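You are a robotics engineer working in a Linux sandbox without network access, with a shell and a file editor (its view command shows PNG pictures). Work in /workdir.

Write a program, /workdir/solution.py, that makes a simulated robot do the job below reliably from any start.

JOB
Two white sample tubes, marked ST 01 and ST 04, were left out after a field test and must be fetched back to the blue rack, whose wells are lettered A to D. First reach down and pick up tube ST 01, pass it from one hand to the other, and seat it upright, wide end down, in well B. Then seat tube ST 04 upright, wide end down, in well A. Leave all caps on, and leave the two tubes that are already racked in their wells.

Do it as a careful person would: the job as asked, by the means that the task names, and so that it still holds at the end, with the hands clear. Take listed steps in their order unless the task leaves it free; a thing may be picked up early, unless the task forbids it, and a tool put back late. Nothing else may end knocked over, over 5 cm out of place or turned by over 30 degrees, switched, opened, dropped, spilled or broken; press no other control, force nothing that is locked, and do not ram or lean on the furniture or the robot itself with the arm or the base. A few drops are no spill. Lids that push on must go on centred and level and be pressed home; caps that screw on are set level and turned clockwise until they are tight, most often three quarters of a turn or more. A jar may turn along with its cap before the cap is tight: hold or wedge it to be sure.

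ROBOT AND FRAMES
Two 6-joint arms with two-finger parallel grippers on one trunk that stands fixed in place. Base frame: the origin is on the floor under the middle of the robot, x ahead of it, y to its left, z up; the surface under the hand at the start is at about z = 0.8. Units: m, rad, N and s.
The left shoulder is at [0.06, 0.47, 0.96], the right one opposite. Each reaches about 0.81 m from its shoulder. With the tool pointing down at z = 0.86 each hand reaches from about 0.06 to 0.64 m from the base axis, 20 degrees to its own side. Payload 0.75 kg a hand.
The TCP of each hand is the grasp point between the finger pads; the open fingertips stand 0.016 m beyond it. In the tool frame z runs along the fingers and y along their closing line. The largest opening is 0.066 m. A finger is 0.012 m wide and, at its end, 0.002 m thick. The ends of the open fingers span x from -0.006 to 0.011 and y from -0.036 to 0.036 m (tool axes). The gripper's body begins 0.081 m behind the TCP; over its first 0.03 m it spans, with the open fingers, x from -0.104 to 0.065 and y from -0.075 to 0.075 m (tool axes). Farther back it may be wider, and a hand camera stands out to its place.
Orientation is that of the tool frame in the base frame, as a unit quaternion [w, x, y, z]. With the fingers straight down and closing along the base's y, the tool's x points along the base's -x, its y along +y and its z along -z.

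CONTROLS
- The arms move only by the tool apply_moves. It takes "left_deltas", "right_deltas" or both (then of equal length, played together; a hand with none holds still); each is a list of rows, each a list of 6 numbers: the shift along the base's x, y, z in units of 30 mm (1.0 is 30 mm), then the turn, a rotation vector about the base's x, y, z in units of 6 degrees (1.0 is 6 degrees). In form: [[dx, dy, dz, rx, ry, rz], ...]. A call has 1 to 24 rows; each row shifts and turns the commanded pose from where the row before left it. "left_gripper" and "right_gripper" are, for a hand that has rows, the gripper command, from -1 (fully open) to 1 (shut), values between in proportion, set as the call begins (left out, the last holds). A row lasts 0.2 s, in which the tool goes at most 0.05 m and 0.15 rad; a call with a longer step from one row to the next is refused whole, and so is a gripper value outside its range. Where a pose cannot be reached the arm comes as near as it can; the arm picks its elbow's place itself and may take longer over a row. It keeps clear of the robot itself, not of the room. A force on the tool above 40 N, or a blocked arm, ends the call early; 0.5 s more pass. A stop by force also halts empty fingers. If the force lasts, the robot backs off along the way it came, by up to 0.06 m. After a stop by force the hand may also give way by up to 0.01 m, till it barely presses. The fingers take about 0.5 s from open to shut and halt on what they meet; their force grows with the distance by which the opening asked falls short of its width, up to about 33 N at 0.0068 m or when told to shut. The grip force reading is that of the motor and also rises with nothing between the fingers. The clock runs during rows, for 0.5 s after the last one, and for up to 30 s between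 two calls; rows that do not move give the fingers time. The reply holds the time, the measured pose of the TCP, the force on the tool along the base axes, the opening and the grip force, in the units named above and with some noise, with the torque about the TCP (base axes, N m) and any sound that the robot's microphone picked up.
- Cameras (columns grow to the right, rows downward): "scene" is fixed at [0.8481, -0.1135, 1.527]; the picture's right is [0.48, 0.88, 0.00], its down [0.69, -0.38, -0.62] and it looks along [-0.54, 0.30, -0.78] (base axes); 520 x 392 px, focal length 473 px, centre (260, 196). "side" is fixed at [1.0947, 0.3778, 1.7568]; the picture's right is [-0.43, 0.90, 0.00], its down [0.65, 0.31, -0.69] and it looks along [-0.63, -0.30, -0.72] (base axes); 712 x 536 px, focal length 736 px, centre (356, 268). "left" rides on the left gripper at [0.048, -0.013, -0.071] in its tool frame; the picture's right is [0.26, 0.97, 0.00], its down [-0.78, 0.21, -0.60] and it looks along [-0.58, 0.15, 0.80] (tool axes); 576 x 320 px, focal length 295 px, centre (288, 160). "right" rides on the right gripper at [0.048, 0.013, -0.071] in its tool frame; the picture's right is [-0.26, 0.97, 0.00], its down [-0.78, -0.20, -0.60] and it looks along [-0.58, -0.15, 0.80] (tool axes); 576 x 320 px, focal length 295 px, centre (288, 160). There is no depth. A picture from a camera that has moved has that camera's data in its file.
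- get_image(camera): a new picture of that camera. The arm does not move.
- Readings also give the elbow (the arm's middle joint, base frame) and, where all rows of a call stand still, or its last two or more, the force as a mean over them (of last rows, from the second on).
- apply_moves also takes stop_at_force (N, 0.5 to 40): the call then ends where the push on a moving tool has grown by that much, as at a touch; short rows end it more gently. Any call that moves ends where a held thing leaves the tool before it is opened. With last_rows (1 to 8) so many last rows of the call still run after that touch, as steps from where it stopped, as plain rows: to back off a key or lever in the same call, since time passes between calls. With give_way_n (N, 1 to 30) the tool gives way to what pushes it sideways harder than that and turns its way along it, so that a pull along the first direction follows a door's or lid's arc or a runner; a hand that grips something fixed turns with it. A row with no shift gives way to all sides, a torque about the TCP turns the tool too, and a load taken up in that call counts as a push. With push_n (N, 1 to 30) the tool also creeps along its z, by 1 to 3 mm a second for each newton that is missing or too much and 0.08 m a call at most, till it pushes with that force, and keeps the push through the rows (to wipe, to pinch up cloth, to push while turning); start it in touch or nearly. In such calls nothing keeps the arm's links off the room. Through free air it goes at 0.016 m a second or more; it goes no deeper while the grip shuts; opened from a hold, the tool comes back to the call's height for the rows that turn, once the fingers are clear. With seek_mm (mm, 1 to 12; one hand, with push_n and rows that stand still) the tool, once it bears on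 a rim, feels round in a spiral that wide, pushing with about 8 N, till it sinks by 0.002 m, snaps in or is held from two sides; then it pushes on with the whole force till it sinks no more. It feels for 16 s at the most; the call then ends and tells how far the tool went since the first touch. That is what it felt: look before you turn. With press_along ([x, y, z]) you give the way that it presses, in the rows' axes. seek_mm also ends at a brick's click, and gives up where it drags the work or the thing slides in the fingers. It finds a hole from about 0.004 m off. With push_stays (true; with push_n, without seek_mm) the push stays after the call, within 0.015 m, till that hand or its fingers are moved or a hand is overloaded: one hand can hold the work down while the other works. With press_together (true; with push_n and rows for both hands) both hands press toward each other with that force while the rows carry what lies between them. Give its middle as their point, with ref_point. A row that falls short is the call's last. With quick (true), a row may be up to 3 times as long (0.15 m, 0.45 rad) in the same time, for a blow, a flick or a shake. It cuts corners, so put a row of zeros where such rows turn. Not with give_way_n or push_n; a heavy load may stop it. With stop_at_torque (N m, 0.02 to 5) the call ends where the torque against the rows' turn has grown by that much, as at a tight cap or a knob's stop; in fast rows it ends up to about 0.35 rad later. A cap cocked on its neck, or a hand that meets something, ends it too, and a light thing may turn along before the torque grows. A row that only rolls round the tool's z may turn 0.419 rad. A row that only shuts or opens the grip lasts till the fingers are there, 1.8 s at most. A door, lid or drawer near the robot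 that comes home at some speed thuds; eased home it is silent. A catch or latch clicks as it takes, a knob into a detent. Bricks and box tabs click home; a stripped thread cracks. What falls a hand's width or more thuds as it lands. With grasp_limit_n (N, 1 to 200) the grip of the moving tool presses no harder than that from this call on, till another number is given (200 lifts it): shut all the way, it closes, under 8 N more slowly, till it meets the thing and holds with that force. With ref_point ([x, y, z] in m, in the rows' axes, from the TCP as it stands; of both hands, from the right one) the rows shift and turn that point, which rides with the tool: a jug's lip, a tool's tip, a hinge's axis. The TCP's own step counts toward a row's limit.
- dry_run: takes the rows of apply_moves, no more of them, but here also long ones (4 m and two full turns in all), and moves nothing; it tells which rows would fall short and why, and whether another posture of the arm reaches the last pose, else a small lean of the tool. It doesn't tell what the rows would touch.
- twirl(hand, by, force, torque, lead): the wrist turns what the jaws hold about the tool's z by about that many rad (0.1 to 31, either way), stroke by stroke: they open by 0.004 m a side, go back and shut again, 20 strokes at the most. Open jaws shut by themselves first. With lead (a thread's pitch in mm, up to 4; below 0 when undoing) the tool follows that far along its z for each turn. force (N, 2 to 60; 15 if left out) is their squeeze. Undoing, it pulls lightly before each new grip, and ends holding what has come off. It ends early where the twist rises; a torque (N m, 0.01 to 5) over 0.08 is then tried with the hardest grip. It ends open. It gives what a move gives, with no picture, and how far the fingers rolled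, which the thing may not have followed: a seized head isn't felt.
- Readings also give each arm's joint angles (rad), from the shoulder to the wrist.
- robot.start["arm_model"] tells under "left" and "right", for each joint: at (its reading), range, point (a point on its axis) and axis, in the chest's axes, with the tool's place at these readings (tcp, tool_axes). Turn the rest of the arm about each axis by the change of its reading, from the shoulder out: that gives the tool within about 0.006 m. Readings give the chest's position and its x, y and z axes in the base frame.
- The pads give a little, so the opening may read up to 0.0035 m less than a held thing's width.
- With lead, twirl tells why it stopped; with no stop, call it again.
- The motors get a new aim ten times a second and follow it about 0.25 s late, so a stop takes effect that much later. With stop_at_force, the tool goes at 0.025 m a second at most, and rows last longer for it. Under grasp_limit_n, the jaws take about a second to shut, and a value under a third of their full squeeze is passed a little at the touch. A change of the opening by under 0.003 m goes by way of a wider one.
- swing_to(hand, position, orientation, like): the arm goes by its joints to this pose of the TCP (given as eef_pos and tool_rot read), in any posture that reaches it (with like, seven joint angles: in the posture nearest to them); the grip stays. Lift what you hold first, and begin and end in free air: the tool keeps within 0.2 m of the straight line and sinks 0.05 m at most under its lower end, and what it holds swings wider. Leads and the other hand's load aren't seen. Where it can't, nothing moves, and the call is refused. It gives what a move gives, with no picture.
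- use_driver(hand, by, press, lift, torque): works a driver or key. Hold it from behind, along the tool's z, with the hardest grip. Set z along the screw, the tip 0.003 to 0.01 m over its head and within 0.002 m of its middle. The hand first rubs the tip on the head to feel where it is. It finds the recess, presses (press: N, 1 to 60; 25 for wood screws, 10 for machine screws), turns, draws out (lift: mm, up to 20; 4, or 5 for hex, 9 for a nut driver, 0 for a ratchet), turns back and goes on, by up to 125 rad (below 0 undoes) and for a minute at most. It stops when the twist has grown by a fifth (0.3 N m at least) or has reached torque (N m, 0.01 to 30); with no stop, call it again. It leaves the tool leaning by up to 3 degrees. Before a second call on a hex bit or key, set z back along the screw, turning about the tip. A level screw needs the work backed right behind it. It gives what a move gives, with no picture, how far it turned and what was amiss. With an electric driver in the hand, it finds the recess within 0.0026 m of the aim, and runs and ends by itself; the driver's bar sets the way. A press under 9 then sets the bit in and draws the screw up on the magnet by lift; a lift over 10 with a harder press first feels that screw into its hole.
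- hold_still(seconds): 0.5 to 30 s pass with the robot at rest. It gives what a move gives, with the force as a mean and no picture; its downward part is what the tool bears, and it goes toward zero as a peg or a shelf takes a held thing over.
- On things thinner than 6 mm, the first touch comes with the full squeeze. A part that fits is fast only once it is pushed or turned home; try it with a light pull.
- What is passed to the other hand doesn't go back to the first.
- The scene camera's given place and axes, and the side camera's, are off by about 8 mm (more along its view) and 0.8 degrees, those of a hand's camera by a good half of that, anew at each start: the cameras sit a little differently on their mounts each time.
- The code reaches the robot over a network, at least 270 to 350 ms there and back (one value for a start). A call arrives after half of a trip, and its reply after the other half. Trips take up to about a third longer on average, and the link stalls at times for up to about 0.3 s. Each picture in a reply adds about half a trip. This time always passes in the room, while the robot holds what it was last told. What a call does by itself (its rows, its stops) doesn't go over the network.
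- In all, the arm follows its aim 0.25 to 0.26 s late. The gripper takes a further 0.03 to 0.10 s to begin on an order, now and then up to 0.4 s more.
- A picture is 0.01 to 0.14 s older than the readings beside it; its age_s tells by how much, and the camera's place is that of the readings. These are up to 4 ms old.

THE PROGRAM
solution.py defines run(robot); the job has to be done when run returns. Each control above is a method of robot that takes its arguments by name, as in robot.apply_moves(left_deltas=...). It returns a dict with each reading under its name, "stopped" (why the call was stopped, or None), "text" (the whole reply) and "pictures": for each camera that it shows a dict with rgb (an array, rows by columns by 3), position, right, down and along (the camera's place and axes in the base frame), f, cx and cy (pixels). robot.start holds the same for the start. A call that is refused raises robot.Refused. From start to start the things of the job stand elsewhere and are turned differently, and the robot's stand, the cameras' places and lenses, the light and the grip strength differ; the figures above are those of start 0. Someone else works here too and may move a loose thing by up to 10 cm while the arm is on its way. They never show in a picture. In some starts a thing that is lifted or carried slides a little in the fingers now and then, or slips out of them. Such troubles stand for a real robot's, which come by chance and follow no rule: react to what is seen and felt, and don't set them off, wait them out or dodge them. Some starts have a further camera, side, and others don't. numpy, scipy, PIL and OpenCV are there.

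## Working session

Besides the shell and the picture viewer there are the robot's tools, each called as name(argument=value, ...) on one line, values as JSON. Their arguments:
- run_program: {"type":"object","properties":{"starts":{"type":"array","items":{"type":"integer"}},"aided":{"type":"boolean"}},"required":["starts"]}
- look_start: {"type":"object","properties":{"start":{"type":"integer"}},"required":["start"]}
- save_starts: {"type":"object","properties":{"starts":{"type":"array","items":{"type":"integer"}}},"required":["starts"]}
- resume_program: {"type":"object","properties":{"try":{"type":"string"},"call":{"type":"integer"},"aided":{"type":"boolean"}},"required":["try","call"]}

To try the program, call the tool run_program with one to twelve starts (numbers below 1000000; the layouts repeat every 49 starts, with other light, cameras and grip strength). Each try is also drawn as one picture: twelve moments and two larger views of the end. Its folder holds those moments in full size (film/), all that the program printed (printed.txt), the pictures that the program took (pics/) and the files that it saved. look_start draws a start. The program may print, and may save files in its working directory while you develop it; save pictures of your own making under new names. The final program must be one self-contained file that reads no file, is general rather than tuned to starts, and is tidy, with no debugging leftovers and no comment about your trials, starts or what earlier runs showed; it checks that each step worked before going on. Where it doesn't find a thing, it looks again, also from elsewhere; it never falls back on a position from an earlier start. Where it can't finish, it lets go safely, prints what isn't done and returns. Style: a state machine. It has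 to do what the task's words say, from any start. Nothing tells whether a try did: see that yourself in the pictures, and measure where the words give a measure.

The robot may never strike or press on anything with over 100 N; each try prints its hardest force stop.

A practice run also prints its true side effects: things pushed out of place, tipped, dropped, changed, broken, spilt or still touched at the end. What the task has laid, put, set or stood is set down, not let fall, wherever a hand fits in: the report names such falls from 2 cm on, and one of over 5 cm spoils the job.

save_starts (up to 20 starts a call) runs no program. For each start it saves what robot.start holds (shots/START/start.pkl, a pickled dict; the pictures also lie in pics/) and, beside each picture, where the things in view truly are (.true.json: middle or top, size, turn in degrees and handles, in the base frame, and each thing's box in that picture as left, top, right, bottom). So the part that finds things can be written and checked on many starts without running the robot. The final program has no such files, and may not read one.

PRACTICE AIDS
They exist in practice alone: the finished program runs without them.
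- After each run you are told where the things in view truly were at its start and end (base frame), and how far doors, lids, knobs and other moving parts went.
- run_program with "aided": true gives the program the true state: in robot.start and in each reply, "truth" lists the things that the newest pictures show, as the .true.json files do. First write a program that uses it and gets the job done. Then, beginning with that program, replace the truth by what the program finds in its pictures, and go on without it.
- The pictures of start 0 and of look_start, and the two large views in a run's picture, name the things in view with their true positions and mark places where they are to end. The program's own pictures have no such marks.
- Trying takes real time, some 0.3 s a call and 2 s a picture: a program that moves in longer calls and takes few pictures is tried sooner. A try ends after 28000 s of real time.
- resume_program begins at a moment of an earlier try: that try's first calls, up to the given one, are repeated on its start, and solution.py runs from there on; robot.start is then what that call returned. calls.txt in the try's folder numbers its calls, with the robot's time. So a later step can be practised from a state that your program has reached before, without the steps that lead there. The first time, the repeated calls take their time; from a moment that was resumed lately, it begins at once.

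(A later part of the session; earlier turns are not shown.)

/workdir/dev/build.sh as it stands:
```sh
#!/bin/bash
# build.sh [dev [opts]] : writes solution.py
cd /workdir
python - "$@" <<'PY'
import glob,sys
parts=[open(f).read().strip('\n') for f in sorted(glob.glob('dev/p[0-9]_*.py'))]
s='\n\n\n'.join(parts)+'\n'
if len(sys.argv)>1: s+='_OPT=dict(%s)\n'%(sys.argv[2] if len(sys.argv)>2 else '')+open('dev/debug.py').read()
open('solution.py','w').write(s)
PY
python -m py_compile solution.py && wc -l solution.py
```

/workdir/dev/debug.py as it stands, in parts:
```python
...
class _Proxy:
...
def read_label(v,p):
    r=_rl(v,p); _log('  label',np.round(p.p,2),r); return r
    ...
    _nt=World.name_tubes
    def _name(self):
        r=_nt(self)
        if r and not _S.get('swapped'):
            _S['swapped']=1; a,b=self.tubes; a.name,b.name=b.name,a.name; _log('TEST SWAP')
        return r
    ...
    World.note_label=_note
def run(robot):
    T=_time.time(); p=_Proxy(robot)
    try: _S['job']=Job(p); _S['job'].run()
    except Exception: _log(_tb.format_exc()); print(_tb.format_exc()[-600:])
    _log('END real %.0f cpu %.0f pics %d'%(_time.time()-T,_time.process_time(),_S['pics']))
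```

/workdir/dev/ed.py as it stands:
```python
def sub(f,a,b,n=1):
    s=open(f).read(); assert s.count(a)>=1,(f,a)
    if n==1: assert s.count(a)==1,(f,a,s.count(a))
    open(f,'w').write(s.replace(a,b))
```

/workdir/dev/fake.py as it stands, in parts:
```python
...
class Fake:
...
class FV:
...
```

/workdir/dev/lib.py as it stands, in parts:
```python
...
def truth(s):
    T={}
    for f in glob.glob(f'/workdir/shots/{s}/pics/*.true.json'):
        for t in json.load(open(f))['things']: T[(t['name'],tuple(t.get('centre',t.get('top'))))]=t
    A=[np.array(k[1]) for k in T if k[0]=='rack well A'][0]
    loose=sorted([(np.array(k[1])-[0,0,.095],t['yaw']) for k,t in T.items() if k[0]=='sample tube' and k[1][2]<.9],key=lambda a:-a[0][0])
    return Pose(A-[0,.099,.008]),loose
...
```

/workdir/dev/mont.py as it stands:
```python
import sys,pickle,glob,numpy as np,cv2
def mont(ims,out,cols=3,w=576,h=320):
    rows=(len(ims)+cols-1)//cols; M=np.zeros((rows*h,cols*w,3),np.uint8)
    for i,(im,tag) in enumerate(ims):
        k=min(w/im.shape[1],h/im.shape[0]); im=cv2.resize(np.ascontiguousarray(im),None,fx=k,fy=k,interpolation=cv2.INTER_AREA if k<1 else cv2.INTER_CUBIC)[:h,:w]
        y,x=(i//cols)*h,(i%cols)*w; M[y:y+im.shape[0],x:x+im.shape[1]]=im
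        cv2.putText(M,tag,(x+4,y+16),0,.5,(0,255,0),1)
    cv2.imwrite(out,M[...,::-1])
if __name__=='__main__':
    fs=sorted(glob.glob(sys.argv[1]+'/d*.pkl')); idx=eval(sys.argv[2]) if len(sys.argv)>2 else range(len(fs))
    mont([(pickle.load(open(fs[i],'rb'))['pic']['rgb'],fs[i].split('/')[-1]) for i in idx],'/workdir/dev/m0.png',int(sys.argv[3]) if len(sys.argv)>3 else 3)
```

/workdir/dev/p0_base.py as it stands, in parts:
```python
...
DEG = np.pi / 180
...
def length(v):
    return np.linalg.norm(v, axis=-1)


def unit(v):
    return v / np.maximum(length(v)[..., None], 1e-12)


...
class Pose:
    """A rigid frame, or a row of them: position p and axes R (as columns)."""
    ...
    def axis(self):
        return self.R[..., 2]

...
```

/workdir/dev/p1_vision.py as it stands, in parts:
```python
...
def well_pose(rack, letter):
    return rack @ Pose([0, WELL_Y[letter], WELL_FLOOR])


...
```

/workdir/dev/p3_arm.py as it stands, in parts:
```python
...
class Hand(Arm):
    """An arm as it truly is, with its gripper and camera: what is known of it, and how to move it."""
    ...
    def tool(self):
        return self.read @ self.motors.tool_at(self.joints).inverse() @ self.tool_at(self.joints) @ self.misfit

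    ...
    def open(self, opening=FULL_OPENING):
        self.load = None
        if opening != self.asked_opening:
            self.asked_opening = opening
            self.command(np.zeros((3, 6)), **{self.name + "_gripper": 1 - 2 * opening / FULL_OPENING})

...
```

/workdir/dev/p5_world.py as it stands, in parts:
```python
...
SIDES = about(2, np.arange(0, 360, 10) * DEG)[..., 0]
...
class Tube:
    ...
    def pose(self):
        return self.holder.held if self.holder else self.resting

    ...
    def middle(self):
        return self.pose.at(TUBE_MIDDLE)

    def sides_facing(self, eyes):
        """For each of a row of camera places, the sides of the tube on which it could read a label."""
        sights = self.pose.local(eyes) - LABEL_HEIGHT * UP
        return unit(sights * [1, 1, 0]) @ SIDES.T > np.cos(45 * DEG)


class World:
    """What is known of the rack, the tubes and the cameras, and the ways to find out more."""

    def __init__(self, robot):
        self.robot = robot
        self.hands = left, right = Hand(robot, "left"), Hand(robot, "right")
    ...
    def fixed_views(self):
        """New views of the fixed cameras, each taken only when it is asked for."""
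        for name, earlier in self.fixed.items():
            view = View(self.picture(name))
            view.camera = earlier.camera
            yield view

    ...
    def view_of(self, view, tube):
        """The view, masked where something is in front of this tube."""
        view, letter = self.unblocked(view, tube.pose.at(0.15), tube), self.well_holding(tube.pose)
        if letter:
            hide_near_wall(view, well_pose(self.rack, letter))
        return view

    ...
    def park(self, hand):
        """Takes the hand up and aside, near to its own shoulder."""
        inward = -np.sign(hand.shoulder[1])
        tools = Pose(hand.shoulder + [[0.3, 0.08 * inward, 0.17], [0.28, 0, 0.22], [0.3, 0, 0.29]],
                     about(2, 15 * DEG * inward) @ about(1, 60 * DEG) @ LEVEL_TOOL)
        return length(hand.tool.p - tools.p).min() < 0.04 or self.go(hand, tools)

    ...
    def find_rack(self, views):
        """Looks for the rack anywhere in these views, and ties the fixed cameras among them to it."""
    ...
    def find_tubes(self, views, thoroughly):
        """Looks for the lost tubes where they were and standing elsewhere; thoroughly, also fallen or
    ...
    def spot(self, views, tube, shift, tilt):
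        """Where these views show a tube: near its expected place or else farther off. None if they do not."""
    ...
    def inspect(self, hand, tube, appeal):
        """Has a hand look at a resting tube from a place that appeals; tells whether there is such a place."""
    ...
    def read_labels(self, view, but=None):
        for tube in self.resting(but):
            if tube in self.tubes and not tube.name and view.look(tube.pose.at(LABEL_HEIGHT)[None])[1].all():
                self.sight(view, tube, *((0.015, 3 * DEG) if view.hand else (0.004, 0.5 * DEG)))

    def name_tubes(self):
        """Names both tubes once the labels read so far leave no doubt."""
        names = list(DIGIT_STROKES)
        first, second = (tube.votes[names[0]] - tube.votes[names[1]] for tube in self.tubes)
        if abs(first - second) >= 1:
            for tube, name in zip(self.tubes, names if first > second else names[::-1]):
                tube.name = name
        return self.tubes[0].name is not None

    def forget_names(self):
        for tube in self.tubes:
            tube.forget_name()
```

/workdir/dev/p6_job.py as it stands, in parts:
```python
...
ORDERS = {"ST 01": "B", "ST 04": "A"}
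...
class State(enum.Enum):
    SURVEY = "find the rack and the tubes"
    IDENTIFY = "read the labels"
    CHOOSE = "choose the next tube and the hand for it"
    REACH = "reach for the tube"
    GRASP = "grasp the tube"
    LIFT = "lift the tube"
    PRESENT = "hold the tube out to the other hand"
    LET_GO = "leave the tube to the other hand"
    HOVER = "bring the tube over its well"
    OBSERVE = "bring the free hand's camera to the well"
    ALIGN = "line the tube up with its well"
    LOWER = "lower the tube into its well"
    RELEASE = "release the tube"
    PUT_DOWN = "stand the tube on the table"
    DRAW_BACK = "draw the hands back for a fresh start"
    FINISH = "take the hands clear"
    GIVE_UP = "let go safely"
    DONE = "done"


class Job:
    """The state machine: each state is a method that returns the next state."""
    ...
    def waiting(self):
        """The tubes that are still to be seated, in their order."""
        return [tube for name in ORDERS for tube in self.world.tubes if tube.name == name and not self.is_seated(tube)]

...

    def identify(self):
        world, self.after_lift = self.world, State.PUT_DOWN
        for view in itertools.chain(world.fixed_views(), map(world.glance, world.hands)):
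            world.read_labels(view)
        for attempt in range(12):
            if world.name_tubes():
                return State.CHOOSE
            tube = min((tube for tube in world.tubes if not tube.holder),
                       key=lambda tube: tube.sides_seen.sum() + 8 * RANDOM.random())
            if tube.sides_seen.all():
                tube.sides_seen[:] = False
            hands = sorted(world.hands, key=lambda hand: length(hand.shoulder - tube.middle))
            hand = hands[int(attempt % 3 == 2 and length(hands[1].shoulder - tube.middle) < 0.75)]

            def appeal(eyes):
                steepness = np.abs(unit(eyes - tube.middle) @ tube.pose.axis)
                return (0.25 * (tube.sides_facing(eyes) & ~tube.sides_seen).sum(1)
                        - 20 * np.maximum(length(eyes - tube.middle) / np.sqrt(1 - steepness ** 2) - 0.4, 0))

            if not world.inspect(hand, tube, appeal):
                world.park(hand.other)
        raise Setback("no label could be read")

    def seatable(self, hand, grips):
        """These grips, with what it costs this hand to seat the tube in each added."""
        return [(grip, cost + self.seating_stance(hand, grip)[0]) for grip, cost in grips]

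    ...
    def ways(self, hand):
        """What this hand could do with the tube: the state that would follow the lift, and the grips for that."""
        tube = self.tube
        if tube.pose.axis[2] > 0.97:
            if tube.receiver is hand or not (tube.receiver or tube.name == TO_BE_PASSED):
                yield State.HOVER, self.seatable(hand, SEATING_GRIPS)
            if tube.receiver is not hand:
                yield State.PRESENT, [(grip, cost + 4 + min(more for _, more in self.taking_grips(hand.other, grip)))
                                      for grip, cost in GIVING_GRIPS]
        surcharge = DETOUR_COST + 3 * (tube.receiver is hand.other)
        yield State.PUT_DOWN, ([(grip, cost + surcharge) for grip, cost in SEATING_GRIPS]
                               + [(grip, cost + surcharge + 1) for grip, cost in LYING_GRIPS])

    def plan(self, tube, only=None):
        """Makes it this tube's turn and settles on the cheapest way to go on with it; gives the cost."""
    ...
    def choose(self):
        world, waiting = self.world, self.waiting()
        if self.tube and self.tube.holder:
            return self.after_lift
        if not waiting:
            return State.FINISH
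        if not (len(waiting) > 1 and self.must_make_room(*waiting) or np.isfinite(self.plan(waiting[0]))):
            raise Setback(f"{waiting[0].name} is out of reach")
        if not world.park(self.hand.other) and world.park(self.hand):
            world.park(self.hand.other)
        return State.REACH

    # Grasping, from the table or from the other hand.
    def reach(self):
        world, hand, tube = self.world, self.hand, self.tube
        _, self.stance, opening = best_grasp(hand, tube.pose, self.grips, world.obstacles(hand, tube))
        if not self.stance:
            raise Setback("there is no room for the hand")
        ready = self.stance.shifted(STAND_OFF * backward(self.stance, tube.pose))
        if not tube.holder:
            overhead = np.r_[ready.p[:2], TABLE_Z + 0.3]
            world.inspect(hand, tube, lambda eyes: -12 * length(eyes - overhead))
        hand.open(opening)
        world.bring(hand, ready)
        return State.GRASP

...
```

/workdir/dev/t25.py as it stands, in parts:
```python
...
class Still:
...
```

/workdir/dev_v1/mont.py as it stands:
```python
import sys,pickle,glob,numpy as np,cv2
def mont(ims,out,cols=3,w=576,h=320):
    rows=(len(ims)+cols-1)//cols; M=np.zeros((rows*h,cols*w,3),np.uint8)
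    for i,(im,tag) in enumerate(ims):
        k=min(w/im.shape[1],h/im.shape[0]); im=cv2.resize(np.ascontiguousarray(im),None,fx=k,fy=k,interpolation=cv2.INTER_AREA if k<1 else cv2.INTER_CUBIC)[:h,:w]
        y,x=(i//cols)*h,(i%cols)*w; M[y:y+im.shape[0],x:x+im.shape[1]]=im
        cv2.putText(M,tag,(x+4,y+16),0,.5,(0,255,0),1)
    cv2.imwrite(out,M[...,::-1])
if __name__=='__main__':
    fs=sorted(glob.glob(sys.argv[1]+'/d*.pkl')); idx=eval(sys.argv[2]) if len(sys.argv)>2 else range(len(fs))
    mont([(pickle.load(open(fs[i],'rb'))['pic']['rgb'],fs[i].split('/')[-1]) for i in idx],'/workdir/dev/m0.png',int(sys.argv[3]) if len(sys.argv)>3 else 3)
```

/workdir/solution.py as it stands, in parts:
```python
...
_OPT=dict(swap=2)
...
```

```bash
cd /workdir; awk '/TEST the tube/{f=1} f' runs/022_start12/log.txt | grep "route\|label\|==\|SETB" | sed 's/cpu.*p \[/[/' | cut -c1-100 | awk '/== CHOOSE/{exit} {print}' | paste -sd'|' | sed 's/  */ /g' | cut -c1-7000; for f in runs/01[3-9]_*/log.txt; do awk '/== IDENTIFY/{f=1} /== CHOOSE/{exit} f&&/route/{n++} END{printf "%d ", n}' $f; done
```

```text
 190.0 #121 !! SETBACK TEST the tube is marked otherwise| 190.0 #121 == DRAW_BACK left None| 200.3 #123 == SURVEY left None| 200.3 #125 == IDENTIFY left None| 200.3 #126 label [0.65 0.21 0.8 ] None| 200.3 #126 label [ 0.54 -0.08 0.81] None| 200.3 #127 label [0.65 0.21 0.8 ] ('ST 01', np.float64(0.4367541431062577))| 200.3 #127 label [ 0.54 -0.08 0.81] None| 200.3 #129 label [0.65 0.21 0.8 ] None| 200.3 #129 label [ 0.54 -0.09 0.82] (None, 0)| 200.3 #129 route left 2 [0.511 0.224 0.978]| 214.2 #134 label [0.64 0.21 0.8 ] (None, 0)| 214.2 #134 route right 2 [ 0.477 -0.27 1.063]| 218.6 #137 label [ 0.54 -0.08 0.81] (None, 0)| 218.6 #137 label [0.64 0.2 0.8 ] (None, 0)| 218.6 #137 route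 left 2 [0.471 0.116 1.031]| 223.4 #140 label [ 0.54 -0.08 0.81] (None, 0)| 223.4 #140 route left 2 [0.592 0.382 1.006]| 231.5 #146 label [0.64 0.2 0.8 ] (None, 0)| 231.5 #146 route left 2 [0.622 0.353 0.979]| 235.0 #149 label [0.65 0.21 0.8 ] (None, 0)| 235.0 #149 label [ 0.54 -0.08 0.8 ] None| 235.0 #149 route left 3 [0.533 0.17 1.037]| 241.8 #153 label [ 0.54 -0.09 0.81] (None, 0)| 241.8 #153 route left 2 [0.502 0.236 1.023]| 248.5 #156 label [0.64 0.2 0.8 ] (None, 0)| 248.5 #156 route left 2 [0.517 0.248 1.001]| 252.0 #159 label [0.64 0.21 0.8 ] (None, 0)| 252.0 #159 route left 2 [0.504 0.232 0.997]| 255.2 #162 label [0.64 0.21 0.8 ] (None, 0)| 255.2 #162 route left 2 [0.518 0.263 1.033]| 258.5 #165 label [0.64 0.21 0.8 ] (None, 0)| 258.5 #165 route left 2 [0.525 0.247 1.037]| 261.9 #168 label [0.65 0.21 0.8 ] (None, 0)| 261.9 #168 route left 2 [0.537 0.218 1.03 ]| 265.3 #171 label [0.65 0.21 0.8 ] (None, 0)| 265.3 #171 !! SETBACK no label could be read| 265.3 #171 == DRAW_BACK left None| 269.1 #172 == SURVEY left None| 269.1 #174 == IDENTIFY left None| 269.1 #175 label [0.65 0.21 0.8 ] None| 269.1 #175 label [ 0.54 -0.08 0.81] None| 269.1 #176 label [0.65 0.21 0.8 ] ('ST 01', np.float64(0.5009843204474637))| 269.1 #176 label [ 0.54 -0.08 0.81] None| 269.1 #177 label [0.65 0.21 0.8 ] (None, 0)| 269.1 #178 label [0.64 0.2 0.8 ] (None, 0)| 269.1 #178 label [ 0.54 -0.07 0.79] (None, 0)| 269.1 #178 route left 2 [0.509 0.224 1.012]| 281.6 #181 label [0.64 0.21 0.8 ] (None, 0)| 281.6 #181 route left 2 [0.431 0.224 1.053]| 285.1 #184 label [0.64 0.21 0.8 ] (None, 0)| 285.1 #184 route left 2 [0.401 0.05 1.041]| 289.4 #187 label [ 0.54 -0.08 0.81] (None, 0)| 289.4 #187 route right 3 [ 0.444 -0.162 1.028]| 294.9 #191 label [ 0.54 -0.08 0.81] (None, 0)| 294.9 #191 label [0.65 0.21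 0.8 ] None| 294.9 #191 route left 2 [0.431 0.221 1.022]| 299.8 #194 label [0.64 0.21 0.8 ] (None, 0)| 299.8 #194 route left 2 [0.379 0.099 0.972]| 303.9 #197 label [ 0.53 -0.08 0.81] (None, 0)| 303.9 #197 route left 2 [0.461 0.213 1.005]| 308.1 #200 label [0.65 0.2 0.8 ] (None, 0)| 308.1 #200 route right 2 [ 0.414 -0.161 1.038]| 311.2 #203 label [ 0.54 -0.08 0.81] (None, 0)| 311.2 #203 route left 2 [0.474 0.283 1.026]| 314.8 #206 label [0.65 0.2 0.8 ] (None, 0)| 314.8 #206 route left 2 [0.464 0.28 1.001]| 317.8 #209 label [0.65 0.21 0.8 ] (None, 0)| 317.8 #209 route left 2 [0.455 0.3 1.019]| 321.1 #212 label [0.65 0.21 0.8 ] (None, 0)| 321.1 #212 route left 2 [0.377 0.124 1.021]| 325.8 #215 label [ 0.54 -0.08 0.81] (None, 0)| 325.8 #215 !! SETBACK no label could be read| 325.8 #215 == DRAW_BACK left None| 331.4 #217 == SURVEY left None| 331.4 #219 == IDENTIFY left None| 331.4 #220 label [0.65 0.21 0.8 ] None| 331.4 #220 label [ 0.54 -0.08 0.81] None| 331.4 #221 label [0.65 0.21 0.8 ] ('ST 01', np.float64(0.44573608269781095))| 331.4 #221 label [ 0.54 -0.08 0.81] ('ST 04', np.float64(0.0399705300823681))| 331.4 #222 label [ 0.54 -0.08 0.81] (None, 0)| 331.4 #223 label [0.65 0.21 0.8 ] None| 331.4 #223 label [ 0.53 -0.09 0.82] (None, 0)
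6 1 1 0 2 0 0 0 0 1 2 1 2 2 0 2 1 0 0 3 2 4 3 0 0 0 0 0 0 2 0 
```

```bash
cd /workdir/dev; cat fake.py; sed -n 1,14p lib.py; grep -n "def truth" -A10 lib.py
```

```text
# kinematic stand-in: no pictures, perfect perception; checks planning
import os; os.environ['OMP_NUM_THREADS']='1'; os.environ['OPENBLAS_NUM_THREADS']='1'
from lib import *
class Fake:
    class Refused(Exception): pass
    def __init__(s,n):
        s.start=start(n); s.arm={h:Arm(h,s.start) for h in('left','right')}; s.q={h:np.delete(s.start[h+'_joint angles'],2) for h in s.arm}; s.w={h:.066 for h in s.arm}; s.rows=0; s.maxdq=0
    def swing_to(s,hand,position,orientation,like):
        s.q[hand]=np.delete(like,2); s.rows+=8; return s.apply_moves()
    def apply_moves(s,**kw):
        r={'stopped':None,'text':''}
        for h,a in s.arm.items():
            if h+'_gripper' in kw: s.w[h]=max(.014,(1-kw[h+'_gripper'])*.033)
            t=a.tool_at(s.q[h])
            for row in kw.get(h+'_deltas',[]):
                st=np.array(row)*np.repeat([.03,6*DEG],3); assert length(st[:3])<.05 and length(st[3:])<.15,st
                t=t.nudged(st,t.p); q=a.solve(Pose(t.p[None],t.R),s.q[h])[0]; s.rows+=1
                if not np.isfinite(q).all(): q=a.refine(s.q[h],t,UP)
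                s.maxdq=max(s.maxdq,np.abs(q-s.q[h]).max()); s.q[h]=q
            t=a.tool_at(s.q[h]); x,y,z,w=Rotation.from_matrix(t.R).as_quat()
            r.update({h+'_eef_pos':t.p,h+'_tool_rot':[w,x,y,z],h+'_joint angles':np.insert(s.q[h],2,0),h+'_width':s.w[h]})
        return r
class FV:
    camera=Pose()
    def look(s,p): return None,np.ones(len(p),bool)
def lying(x,y,yaw): return tube_pose(np.array([x,y,TABLE_Z+.014]),np.array([np.cos(yaw),np.sin(yaw),-.052]))
def trial(n,change=None,fail=()):
    Hand.shoulder_lead=lambda *a:0
    Hand.touch_down=lambda h: h.glide(h.tool.shifted((TABLE_Z-h.held.p[2])*UP))
    f=Fake(n); j=Job(f); w=j.world; w.rack,loose=truth(n); fail=list(fail)
    for t,(p,_),nm in zip(w.tubes,loose,ORDERS): t.resting=Pose(p); t.name=nm; t.lost=False
    note=change(w) if change else ''
    for t,l in zip(w.racked,'CD'): t.resting=well_pose(w.rack,l); t.lost=False
    out=[]; cnt=[0]; w.unsure=False
    def watch(): cnt[0]+=1
    w.survey=lambda:None; w.watch=watch; w.hand_view=w.glance=lambda h:FV(); w.check_grip=lambda t:None
    def sight(v,t,s,_):
        if s==.003 and fail and fail[0]=='grasp'+'H'*bool(t.holder): fail.pop(0); raise Setback('test')
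        return True
    def meas(t,o,s,_):
        if fail and fail[0]=='in' and t.holder and t.pose.p[2]<.83: fail.pop(0); raise Setback('test')
        return t.pose
    w.tie_to_rack=lambda *a:99; near=[9,9]; up=Hand.update; ap=f.apply_moves
    def ap2(**kw):
        q0=dict(f.q); r=ap(**kw)
        for h in w.hands:
            if h.name+'_deltas' in kw:
                for t in w.resting(j.tube):
                    k=int(bool(w.well_holding(t.pose))); near[k]=min(near[k],h.clearance(np.linspace(q0[h.name],f.q[h.name],6),placed(t.pose,TUBE_SPHERES)).min())
        return r
    f.apply_moves=ap2
    w.sight=sight; w.measure_at_rack=meas
    g=j.grasp
    def grasp():
        r=g(); h=j.hand; s=squared(h.load.inverse()); out.append('%s h%.0f p%.0f q3 %.0f q4 %.0f c%.0f z%.2f'%(h.name[0],s.p[2]*1000,np.arcsin(-s.R[2,2])/DEG,*(h.joints[3:5]/DEG),1000*h.gaps(h.joints[None],w.obstacles(h,j.tube),None,False).min(),h.tool.p[2])); return r
    j.grasp=grasp; rl=j.release
    def release():
        h=j.tube.holder; o=h.other; e=(o.tool@o.mount).p-j.well.p
        out.append('S q3 %.0f q4 %.0f c%.0f st%.2f obs az%.0f el%.0f d%.2f'%(*(h.joints[3:5]/DEG),1000*h.gaps(h.joints[None],w.things(),.04,False).min(),h.stretch(h.tool),np.arctan2(e[1],e[0])/DEG,np.arcsin(unit(e)[2])/DEG,length(e))); return rl()
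    j.release=release
    import io; buf=io.StringIO(); T=time.time()
    with contextlib.redirect_stdout(buf): j.run()
    L=buf.getvalue().strip().split('\n'); L=[l for l in dict.fromkeys(L) if not l.startswith('Both') and not l.endswith('test')]
    print(n,note,'%.0fs rows %d w%d dq %.2f fs%d near %.0f %.0f'%(time.time()-T,f.rows,cnt[0],f.maxdq,j.fresh_starts,near[0]*1000,near[1]*1000),' | '.join(out),L or '',flush=True)
if __name__=='__main__':
    for n in eval(sys.argv[1]): trial(n)
import glob,pickle,json,os,sys,time
sys.path.insert(0,'/workdir/dev')
for _f in sorted(glob.glob('/workdir/dev/p[0-9]_*.py')): exec(compile(open(_f).read(),_f,'exec'))
from mont import mont
def q2R(q): return Rotation.from_quat([q[1],q[2],q[3],q[0]]).as_matrix()
def start(s): return pickle.load(open(f'/workdir/shots/{s}/start.pkl','rb'))
def truth(s):
    T={}
    for f in glob.glob(f'/workdir/shots/{s}/pics/*.true.json'):
        for t in json.load(open(f))['things']: T[(t['name'],tuple(t.get('centre',t.get('top'))))]=t
    A=[np.array(k[1]) for k in T if k[0]=='rack well A'][0]
    loose=sorted([(np.array(k[1])-[0,0,.095],t['yaw']) for k,t in T.items() if k[0]=='sample tube' and k[1][2]<.9],key=lambda a:-a[0][0])
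    return Pose(A-[0,.099,.008]),loose
def draw(view,edgesets,k=2,box=None):
7:def truth(s):
8-    T={}
9-    for f in glob.glob(f'/workdir/shots/{s}/pics/*.true.json'):
10-        for t in json.load(open(f))['things']: T[(t['name'],tuple(t.get('centre',t.get('top'))))]=t
11-    A=[np.array(k[1]) for k in T if k[0]=='rack well A'][0]
12-    loose=sorted([(np.array(k[1])-[0,0,.095],t['yaw']) for k,t in T.items() if k[0]=='sample tube' and k[1][2]<.9],key=lambda a:-a[0][0])
13-    return Pose(A-[0,.099,.008]),loose
14-def draw(view,edgesets,k=2,box=None):
15-    im=cv2.resize(view.image[...,:3]*(.6+.4*view.image[...,3:]),None,fx=k,fy=k,interpolation=cv2.INTER_CUBIC).clip(0,255).astype(np.uint8).copy(); allp=[]
16-    for e in edgesets:
17-        for p in e.points:
```

```bash
cd /workdir/dev; cat > t38.py <<'E'
from fake import *
def one(n):
    Hand.shoulder_lead=lambda *a:0
    f=Fake(n); j=Job(f); w=j.world; w.rack,loose=truth(n)
    for t,(p,_) in zip(w.tubes,loose): t.resting=Pose(p); t.lost=False
    for t,l in zip(w.racked,'CD'): t.resting=well_pose(w.rack,l); t.lost=False
    w.unsure=False; w.watch=lambda:None; w.fixed_views=lambda:[]; w.read_labels=lambda *a:None
    def glance(h): v=FV(); v.camera=h.tool@h.mount; return v
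    w.glance=glance; seen=[np.zeros(36,bool) for _ in 'ab']; cnt=[0]; first=[None]; curve=[]
    def sight(v,t,*a):
        k=w.tubes.index(t); s=t.sides_facing(v.camera.p[None])[0]; t.sides_seen|=s; seen[k]|=s; cnt[0]+=1
        if s[int(round((loose[k][1]-90)/10))%36] and not first[0]: first[0]=cnt[0]
        curve.append((1-seen[0].mean())*(1-seen[1].mean())); return True
    w.sight=sight
    try: j.identify()
    except Setback: pass
    print(n,[(np.round(p[:2],2).tolist(),int(y-90)%360) for p,y in loose],'first',first[0],'seen',[int(s.sum()) for s in seen],'pfail',np.round(curve[::3]+curve[-1:],2).tolist(),flush=True)
for n in eval(sys.argv[1]): one(n)
E
(python t38.py 'range(0,49,2)' > /tmp/a.txt & python t38.py 'range(1,49,2)' > /tmp/b.txt; wait); sort -n /tmp/a.txt /tmp/b.txt
```

```text
0 [([0.52, 0.24], 85), ([0.44, 0.08], 82)] first 4 seen [34, 30] pfail [0.75, 0.25, 0.08, 0.01, 0.01]
1 [([0.58, 0.16], 76), ([0.36, 0.08], 33)] first 3 seen [21, 26] pfail [0.75, 0.26, 0.12, 0.12, 0.12]
2 [([0.54, 0.14], 302), ([0.47, 0.07], 193)] first 3 seen [19, 24] pfail [0.75, 0.26, 0.16, 0.16, 0.16]
3 [([0.58, 0.15], 29), ([0.32, 0.09], 188)] first 5 seen [21, 26] pfail [0.75, 0.28, 0.12, 0.12, 0.12]
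4 [([0.52, 0.27], 102), ([0.29, 0.19], 306)] first 5 seen [36, 35] pfail [0.75, 0.25, 0.03, 0.0, 0.0]
5 [([0.63, 0.28], 85), ([0.48, 0.17], 136)] first 1 seen [24, 27] pfail [0.75, 0.29, 0.08, 0.08, 0.08]
6 [([0.54, 0.28], 183), ([0.42, 0.05], 241)] first 2 seen [34, 32] pfail [0.75, 0.25, 0.01, 0.01, 0.01]
7 [([0.62, 0.2], 212), ([0.45, 0.07], 51)] first 2 seen [22, 29] pfail [0.75, 0.25, 0.11, 0.08, 0.08]
8 [([0.64, 0.2], 184), ([0.44, 0.15], 309)] first 2 seen [20, 27] pfail [0.75, 0.28, 0.11, 0.11, 0.11]
9 [([0.53, 0.17], 133), ([0.4, 0.13], 343)] first 3 seen [31, 36] pfail [0.75, 0.25, 0.0, 0.0, 0.0]
10 [([0.5, 0.23], 0), ([0.34, 0.08], 226)] first 9 seen [36, 36] pfail [0.75, 0.26, 0.08, 0.0, 0.0]
11 [([0.5, 0.26], 199), ([0.29, 0.08], 209)] first 1 seen [36, 36] pfail [0.75, 0.25, 0.04, 0.0, 0.0]
12 [([0.64, 0.21], 13), ([0.44, 0.12], 272)] first 3 seen [20, 29] pfail [0.75, 0.29, 0.09, 0.09, 0.09]
13 [([0.57, 0.13], 249), ([0.35, 0.02], 21)] first 5 seen [22, 28] pfail [0.75, 0.25, 0.11, 0.09, 0.09]
14 [([0.61, 0.2], 107), ([0.44, 0.05], 289)] first 3 seen [22, 27] pfail [0.75, 0.31, 0.19, 0.19, 0.1]
15 [([0.58, 0.12], 37), ([0.31, 0.06], 302)] first 6 seen [21, 32] pfail [0.75, 0.29, 0.14, 0.05, 0.05]
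16 [([0.54, 0.17], 53), ([0.44, 0.03], 313)] first 6 seen [32, 30] pfail [0.75, 0.32, 0.13, 0.05, 0.02]
17 [([0.5, 0.17], 338), ([0.37, 0.04], 76)] first 4 seen [31, 32] pfail [0.75, 0.25, 0.05, 0.02, 0.02]
18 [([0.62, 0.34], 181), ([0.4, 0.23], 213)] first 2 seen [23, 36] pfail [0.75, 0.28, 0.09, 0.09, 0.0]
19 [([0.51, 0.22], 33), ([0.35, 0.11], 359)] first 7 seen [36, 35] pfail [0.75, 0.25, 0.0, 0.0, 0.0]
20 [([0.54, 0.16], 13), ([0.44, 0.07], 36)] first None seen [21, 23] pfail [0.75, 0.29, 0.19, 0.15, 0.15]
21 [([0.57, 0.22], 274), ([0.42, 0.14], 304)] first 6 seen [34, 32] pfail [0.75, 0.29, 0.09, 0.03, 0.01]
22 [([0.56, 0.17], 286), ([0.43, 0.12], 315)] first None seen [22, 30] pfail [0.75, 0.28, 0.06, 0.06, 0.06]
23 [([0.5, 0.31], 228), ([0.32, 0.19], 194)] first 3 seen [36, 34] pfail [0.75, 0.25, 0.02, 0.0, 0.0]
24 [([0.5, 0.31], 64), ([0.34, 0.11], 203)] first 3 seen [34, 35] pfail [0.75, 0.25, 0.04, 0.01, 0.0]
25 [([0.56, 0.27], 336), ([0.45, 0.17], 359)] first 8 seen [31, 36] pfail [0.75, 0.28, 0.03, 0.0, 0.0]
26 [([0.52, 0.32], 97), ([0.39, 0.1], 138)] first 2 seen [36, 34] pfail [0.75, 0.26, 0.04, 0.0, 0.0]
27 [([0.59, 0.36], 266), ([0.4, 0.17], 126)] first 2 seen [34, 33] pfail [0.75, 0.26, 0.05, 0.0, 0.0]
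28 [([0.68, 0.24], 244), ([0.44, 0.19], 9)] first 5 seen [21, 27] pfail [0.75, 0.31, 0.12, 0.1, 0.1]
29 [([0.57, 0.23], 282), ([0.4, 0.14], 96)] first 2 seen [23, 27] pfail [0.75, 0.26, 0.09, 0.09, 0.09]
30 [([0.63, 0.16], 229), ([0.42, 0.08], 155)] first 1 seen [20, 29] pfail [0.75, 0.25, 0.12, 0.09, 0.09]
31 [([0.49, 0.28], 145), ([0.27, 0.14], 227)] first 3 seen [36, 36] pfail [0.75, 0.25, 0.0, 0.0, 0.0]
32 [([0.59, 0.3], 336), ([0.42, 0.09], 345)] first 7 seen [25, 32] pfail [0.75, 0.26, 0.03, 0.03, 0.03]
33 [([0.56, 0.36], 223), ([0.42, 0.3], 325)] first 3 seen [35, 36] pfail [0.75, 0.25, 0.01, 0.0, 0.0]
34 [([0.55, 0.33], 17), ([0.46, 0.12], 105)] first 1 seen [36, 33] pfail [0.75, 0.25, 0.01, 0.0, 0.0]
35 [([0.52, 0.17], 287), ([0.33, 0.08], 2)] first 8 seen [28, 31] pfail [0.75, 0.25, 0.12, 0.03, 0.03]
36 [([0.59, 0.32], 237), ([0.43, 0.14], 93)] first 1 seen [36, 36] pfail [0.75, 0.25, 0.03, 0.0, 0.0]
37 [([0.6, 0.17], 224), ([0.38, 0.05], 227)] first 5 seen [20, 27] pfail [0.75, 0.29, 0.11, 0.11, 0.11]
38 [([0.54, 0.35], 40), ([0.45, 0.19], 25)] first 4 seen [35, 35] pfail [0.75, 0.25, 0.01, 0.0, 0.0]
39 [([0.61, 0.3], 16), ([0.37, 0.17], 165)] first 2 seen [23, 30] pfail [0.75, 0.28, 0.06, 0.06, 0.06]
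40 [([0.55, 0.3], 287), ([0.44, 0.12], 289)] first 4 seen [35, 34] pfail [0.75, 0.25, 0.03, 0.0, 0.0]
41 [([0.61, 0.24], 185), ([0.42, 0.09], 184)] first 2 seen [22, 26] pfail [0.75, 0.29, 0.11, 0.11, 0.11]
42 [([0.54, 0.29], 352), ([0.36, 0.16], 60)] first 4 seen [36, 33] pfail [0.75, 0.25, 0.02, 0.0, 0.0]
43 [([0.57, 0.17], 320), ([0.36, 0.04], 205)] first 4 seen [22, 30] pfail [0.75, 0.29, 0.16, 0.06, 0.06]
44 [([0.5, 0.31], 188), ([0.3, 0.14], 161)] first 1 seen [36, 36] pfail [0.75, 0.25, 0.07, 0.0, 0.0]
45 [([0.56, 0.22], 295), ([0.42, 0.18], 51)] first 4 seen [32, 35] pfail [0.75, 0.28, 0.03, 0.0, 0.0]
46 [([0.61, 0.29], 177), ([0.41, 0.16], 111)] first 1 seen [21, 27] pfail [0.75, 0.25, 0.1, 0.1, 0.1]
47 [([0.55, 0.17], 189), ([0.34, 0.09], 39)] first 1 seen [26, 36] pfail [0.75, 0.26, 0.05, 0.05, 0.0]
48 [([0.59, 0.29], 100), ([0.36, 0.15], 265)] first 6 seen [30, 31] pfail [0.75, 0.25, 0.04, 0.02, 0.02]
```

```bash
cd /workdir/dev; cat > t39.py <<'E'
from t25 import *
import os
for n in sorted(int(s) for s in os.listdir('/workdir/shots'))[int(sys.argv[1])::2]:
    r=Still(n,0); w=World(r); rack,loose=truth(n); views=list(w.fixed_views())
    if not (w.find_rack(views) and w.find_tubes(views,False)): print(n,'lost'); continue
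    for nm,v in zip(w.fixed,views):
        for t in w.tubes:
            k=int(np.argmin([length(t.pose.p-p) for p,_ in loose])); d=v.camera.p-t.pose.p
            off=(loose[k][1]-90-np.arctan2(d[1],d[0])/DEG+180)%360-180
            s=w.spot([v],t,.004,.5*DEG); rd=s and read_label(w.view_of(v,t),s)
            print(n,nm,k,int(off),'none' if not rd else 'blank' if not rd[0] else ('ok' if rd[0]==list(ORDERS)[k] else 'WRONG'),round(rd[1],2) if rd else 0)
E
(python t39.py 0 > /tmp/a.txt & python t39.py 1 > /tmp/b.txt; wait); cat /tmp/a.txt /tmp/b.txt > /tmp/c.txt; grep -c . /tmp/c.txt; grep "WRONG\|lost" /tmp/c.txt; for c in scene side; do echo $c; awk -v c=$c '$2==c && $4>-45 && $4<45 {printf "%s:%s ", $5,$6}' /tmp/c.txt | tr ' ' '\n' | sort | paste -sd' '; done; grep "^2[02] " /tmp/c.txt
```

```text
320
scene
none:0 none:0 none:0 none:0 none:0 none:0 none:0 none:0 none:0 none:0 none:0 none:0 none:0 none:0 none:0 none:0 none:0 none:0 none:0 none:0 none:0 none:0 none:0 none:0 ok:0.09 ok:0.13 ok:0.41 ok:0.58 ok:0.65 ok:0.71 ok:0.82 ok:0.84 ok:0.91 ok:0.93 ok:1.0 ok:1.0 ok:1.0 ok:1.0 ok:1.0 ok:1.0
side
none:0 none:0 none:0 none:0 none:0 none:0 none:0 none:0 none:0 none:0 none:0 none:0 ok:0.03 ok:0.05 ok:0.22 ok:0.23 ok:0.42 ok:0.43 ok:0.43 ok:0.59 ok:0.6 ok:0.65 ok:0.67 ok:0.73 ok:0.73 ok:0.81 ok:0.83 ok:0.84 ok:0.86 ok:0.87 ok:1.0 ok:1.0 ok:1.0 ok:1.0 ok:1.0 ok:1.0 ok:1.0 ok:1.0 ok:1.0 ok:1.0 ok:1.0
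20 scene 1 72 none 0
20 scene 0 59 none 0
20 side 1 50 none 0
20 side 0 33 none 0
22 scene 0 -21 none 0
22 scene 1 -1 none 0
22 side 0 -101 none 0
22 side 1 -71 none 0
```

```bash
cd /workdir/dev; python - <<'E'
from ed import sub
s=open('p6_job.py').read()
a=s.index('    def identify(self):'); b=s.index('    def seatable(')
new='''    def identify(self):
        world, self.after_lift = self.world, State.PUT_DOWN
        for view in itertools.chain(world.fixed_views(), map(world.glance, world.hands)):
            world.read_labels(view)
        for attempt, tube in zip(range(12), itertools.cycle(sorted(world.tubes, key=lambda tube: tube.middle[0]))):
            if not (world.name_tubes() or tube.holder):
                hands = sorted(world.hands, key=lambda hand: length(hand.shoulder - tube.middle))
                hand = hands[int(attempt % 6 in (2, 3) and length(hands[1].shoulder - tube.middle) < 0.8)]
                if not world.inspect(hand, tube, tube.label_prospects):
                    world.park(hand.other)
        return State.CHOOSE

'''
open('p6_job.py','w').write(s[:a]+new+s[b:])
sub('p5_world.py','''        return unit(sights * [1, 1, 0]) @ SIDES.T > np.cos(45 * DEG)
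''','''        return unit(sights * [1, 1, 0]) @ SIDES.T > np.cos(45 * DEG)

    def label_prospects(self, eyes):
        """Rates a row of camera places by how well they show sides of the tube that are yet unseen."""
        sights = eyes - self.middle
        distance = length(sights) ** 2 / length(np.cross(sights, self.pose.axis))
        return 1.3 * np.sqrt((self.sides_facing(eyes) & ~self.sides_seen).sum(1)) - 20 * np.maximum(distance - 0.4, 0)
''')
E
(python t38.py 'range(0,49,2)' > /tmp/a.txt & python t38.py 'range(1,49,2)' > /tmp/b.txt; wait); sort -n /tmp/a.txt /tmp/b.txt | sed 's/\[(.*)\]//' | cut -c1-80 | paste - - ; cat /tmp/a.txt /tmp/b.txt | sed 's/.*, \([0-9.]*\)\]$/\1/' | awk '{s+=$1} END{print s/NR}'
```

```text
0  first 4 seen [36, 33] pfail [0.75, 0.25, 0.06, 0.0, 0.0]	1  first 4 seen [28, 36] pfail [0.75, 0.25, 0.06, 0.01, 0.0]
2  first 7 seen [31, 30] pfail [0.75, 0.25, 0.08, 0.04, 0.02]	3  first 5 seen [23, 36] pfail [0.75, 0.28, 0.03, 0.0, 0.0]
4  first 4 seen [36, 36] pfail [0.75, 0.25, 0.03, 0.0, 0.0]	5  first 1 seen [24, 36] pfail [0.75, 0.28, 0.09, 0.04, 0.0]
6  first 2 seen [36, 34] pfail [0.75, 0.25, 0.06, 0.0, 0.0]	7  first 2 seen [24, 31] pfail [0.75, 0.26, 0.1, 0.05, 0.05]
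8  first 2 seen [24, 36] pfail [0.75, 0.26, 0.01, 0.01, 0.0]	9  first 2 seen [32, 35] pfail [0.75, 0.25, 0.06, 0.01, 0.0]
10  first 3 seen [36, 36] pfail [0.75, 0.25, 0.06, 0.0, 0.0]	11  first 2 seen [36, 36] pfail [0.75, 0.25, 0.03, 0.0, 0.0]
12  first 3 seen [22, 35] pfail [0.75, 0.29, 0.09, 0.03, 0.01]	13  first 4 seen [27, 36] pfail [0.75, 0.25, 0.08, 0.01, 0.0]
14  first 4 seen [23, 32] pfail [0.75, 0.28, 0.11, 0.05, 0.04]	15  first 8 seen [28, 36] pfail [0.75, 0.25, 0.05, 0.0, 0.0]
16  first 4 seen [35, 30] pfail [0.75, 0.28, 0.09, 0.02, 0.0]	17  first 5 seen [32, 34] pfail [0.75, 0.25, 0.06, 0.01, 0.01]
18  first 2 seen [31, 36] pfail [0.75, 0.28, 0.03, 0.0, 0.0]	19  first 5 seen [36, 36] pfail [0.75, 0.25, 0.05, 0.0, 0.0]
20  first 5 seen [33, 30] pfail [0.75, 0.26, 0.1, 0.04, 0.01]	21  first 9 seen [31, 36] pfail [0.75, 0.26, 0.05, 0.01, 0.0]
22  first 9 seen [28, 36] pfail [0.75, 0.26, 0.07, 0.02, 0.0]	23  first 2 seen [36, 36] pfail [0.75, 0.25, 0.01, 0.0, 0.0]
24  first 3 seen [36, 36] pfail [0.75, 0.25, 0.03, 0.0, 0.0]	25  first 5 seen [35, 36] pfail [0.75, 0.26, 0.04, 0.0, 0.0]
26  first 1 seen [36, 36] pfail [0.75, 0.25, 0.04, 0.0, 0.0]	27  first 1 seen [36, 35] pfail [0.75, 0.25, 0.02, 0.0, 0.0]
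28  first 5 seen [21, 36] pfail [0.75, 0.31, 0.04, 0.01, 0.0]	29  first 1 seen [30, 36] pfail [0.75, 0.26, 0.04, 0.0, 0.0]
30  first 1 seen [22, 34] pfail [0.75, 0.28, 0.1, 0.04, 0.02]	31  first 2 seen [36, 35] pfail [0.75, 0.25, 0.04, 0.0, 0.0]
32  first 8 seen [35, 33] pfail [0.75, 0.25, 0.08, 0.0, 0.0]	33  first 6 seen [36, 36] pfail [0.75, 0.25, 0.01, 0.0, 0.0]
34  first 1 seen [36, 36] pfail [0.75, 0.25, 0.03, 0.0, 0.0]	35  first 4 seen [35, 36] pfail [0.75, 0.25, 0.06, 0.0, 0.0]
36  first 5 seen [33, 36] pfail [0.75, 0.25, 0.0, 0.0, 0.0]	37  first 3 seen [23, 35] pfail [0.75, 0.26, 0.09, 0.02, 0.01]
38  first 5 seen [36, 35] pfail [0.75, 0.25, 0.03, 0.0, 0.0]	39  first 7 seen [31, 36] pfail [0.75, 0.28, 0.03, 0.0, 0.0]
40  first 6 seen [36, 36] pfail [0.75, 0.25, 0.05, 0.0, 0.0]	41  first 2 seen [28, 35] pfail [0.75, 0.28, 0.06, 0.02, 0.01]
42  first 5 seen [36, 36] pfail [0.75, 0.25, 0.03, 0.0, 0.0]	43  first 7 seen [27, 35] pfail [0.75, 0.25, 0.05, 0.01, 0.01]
44  first 1 seen [36, 36] pfail [0.75, 0.25, 0.04, 0.0, 0.0]	45  first 5 seen [34, 36] pfail [0.75, 0.25, 0.01, 0.0, 0.0]
46  first 1 seen [27, 36] pfail [0.75, 0.25, 0.07, 0.02, 0.0]	47  first 2 seen [28, 36] pfail [0.75, 0.26, 0.06, 0.01, 0.0]
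48  first 3 seen [32, 36] pfail [0.75, 0.26, 0.05, 0.0, 0.0]	
0.00387755
```

```bash
cd /workdir/dev; python - <<'E'
from ed import sub
sub('p6_job.py','''                    world.park(hand.other)
        return State.CHOOSE

''','''                    world.park(hand.other)
        return State.CHOOSE if world.name_tubes(lead=0.4) else State.REARRANGE

    def rearrange(self):
        self.world.forget_names()
        if self.tube and self.tube.holder:
            return State.PUT_DOWN
        self.plan(min(self.world.tubes, key=lambda tube: self.plan(tube, State.PUT_DOWN)), State.PUT_DOWN)
        return State.REACH

''')
sub('p6_job.py','''    CHOOSE = "choose''','''    REARRANGE = "stand a tube where its label can be seen"
    CHOOSE = "choose''')
sub('p6_job.py','''        if tube.pose.axis[2] > 0.97:
''','''        if tube.name and tube.pose.axis[2] > 0.97:
''')
sub('p6_job.py','''        world, waiting = self.world, self.waiting()
        if self.tube and''','''        waiting = self.waiting()
        if self.tube and''')
sub('p6_job.py','''        if not world.park(self.hand.other) and world.park(self.hand):
            world.park(self.hand.other)
        return State.REACH
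''','''        return State.REACH
''')
sub('p6_job.py','''        world, hand, tube = self.world, self.hand, self.tube
        _, self.stance, opening''','''        world, hand, tube = self.world, self.hand, self.tube
        if not (tube.holder or world.park(hand.other)) and world.park(hand):
            world.park(hand.other)
        _, self.stance, opening''')
sub('p5_world.py','''    def name_tubes(self):
        """Names both tubes once the labels read so far leave no doubt."""''','''    def name_tubes(self, lead=1.0):
        """Names both tubes once the labels read so far give one way of naming them this lead."""''')
sub('p5_world.py','>= 1:\n            for tube, name','>= lead:\n            for tube, name')
sub('debug.py','''    def _name(self):
        r=_nt(self)''','''    def _name(self,**k):
        r=_nt(self,**k)''')
sub('debug.py','''def run(robot):
''','''if _OPT.get('nolabel'):
    _rl2=read_label
    def read_label(v,p):
        r=_rl2(v,p)
        return r if _S['job'].fresh_starts else r and (None,0)
def run(robot):
''')
E
./build.sh dev "nolabel=1,noside=1"; python fake.py 'range(20,23)' | cut -c1-150
```

```text
2163 solution.py
20  14s rows 664 w28 dq 0.11 fs0 near 41 19 l h157 p22 q3 2 q4 -18 c57 z0.96 | r h91 p22 q3 -98 q4 -61 c22 z0.94 | S q3 -87 q4 52 c22 st0.50 obs az107
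21  15s rows 714 w31 dq 0.11 fs0 near 52 20 l h157 p22 q3 -10 q4 -18 c54 z0.96 | r h91 p15 q3 -98 q4 -77 c28 z0.96 | S q3 -86 q4 63 c23 st0.55 obs az8
22  15s rows 673 w32 dq 0.09 fs0 near 51 21 l h158 p8 q3 -38 q4 -43 c51 z0.96 | r h91 p22 q3 -80 q4 -41 c24 z0.96 | S q3 -75 q4 69 c23 st0.54 obs az92
```

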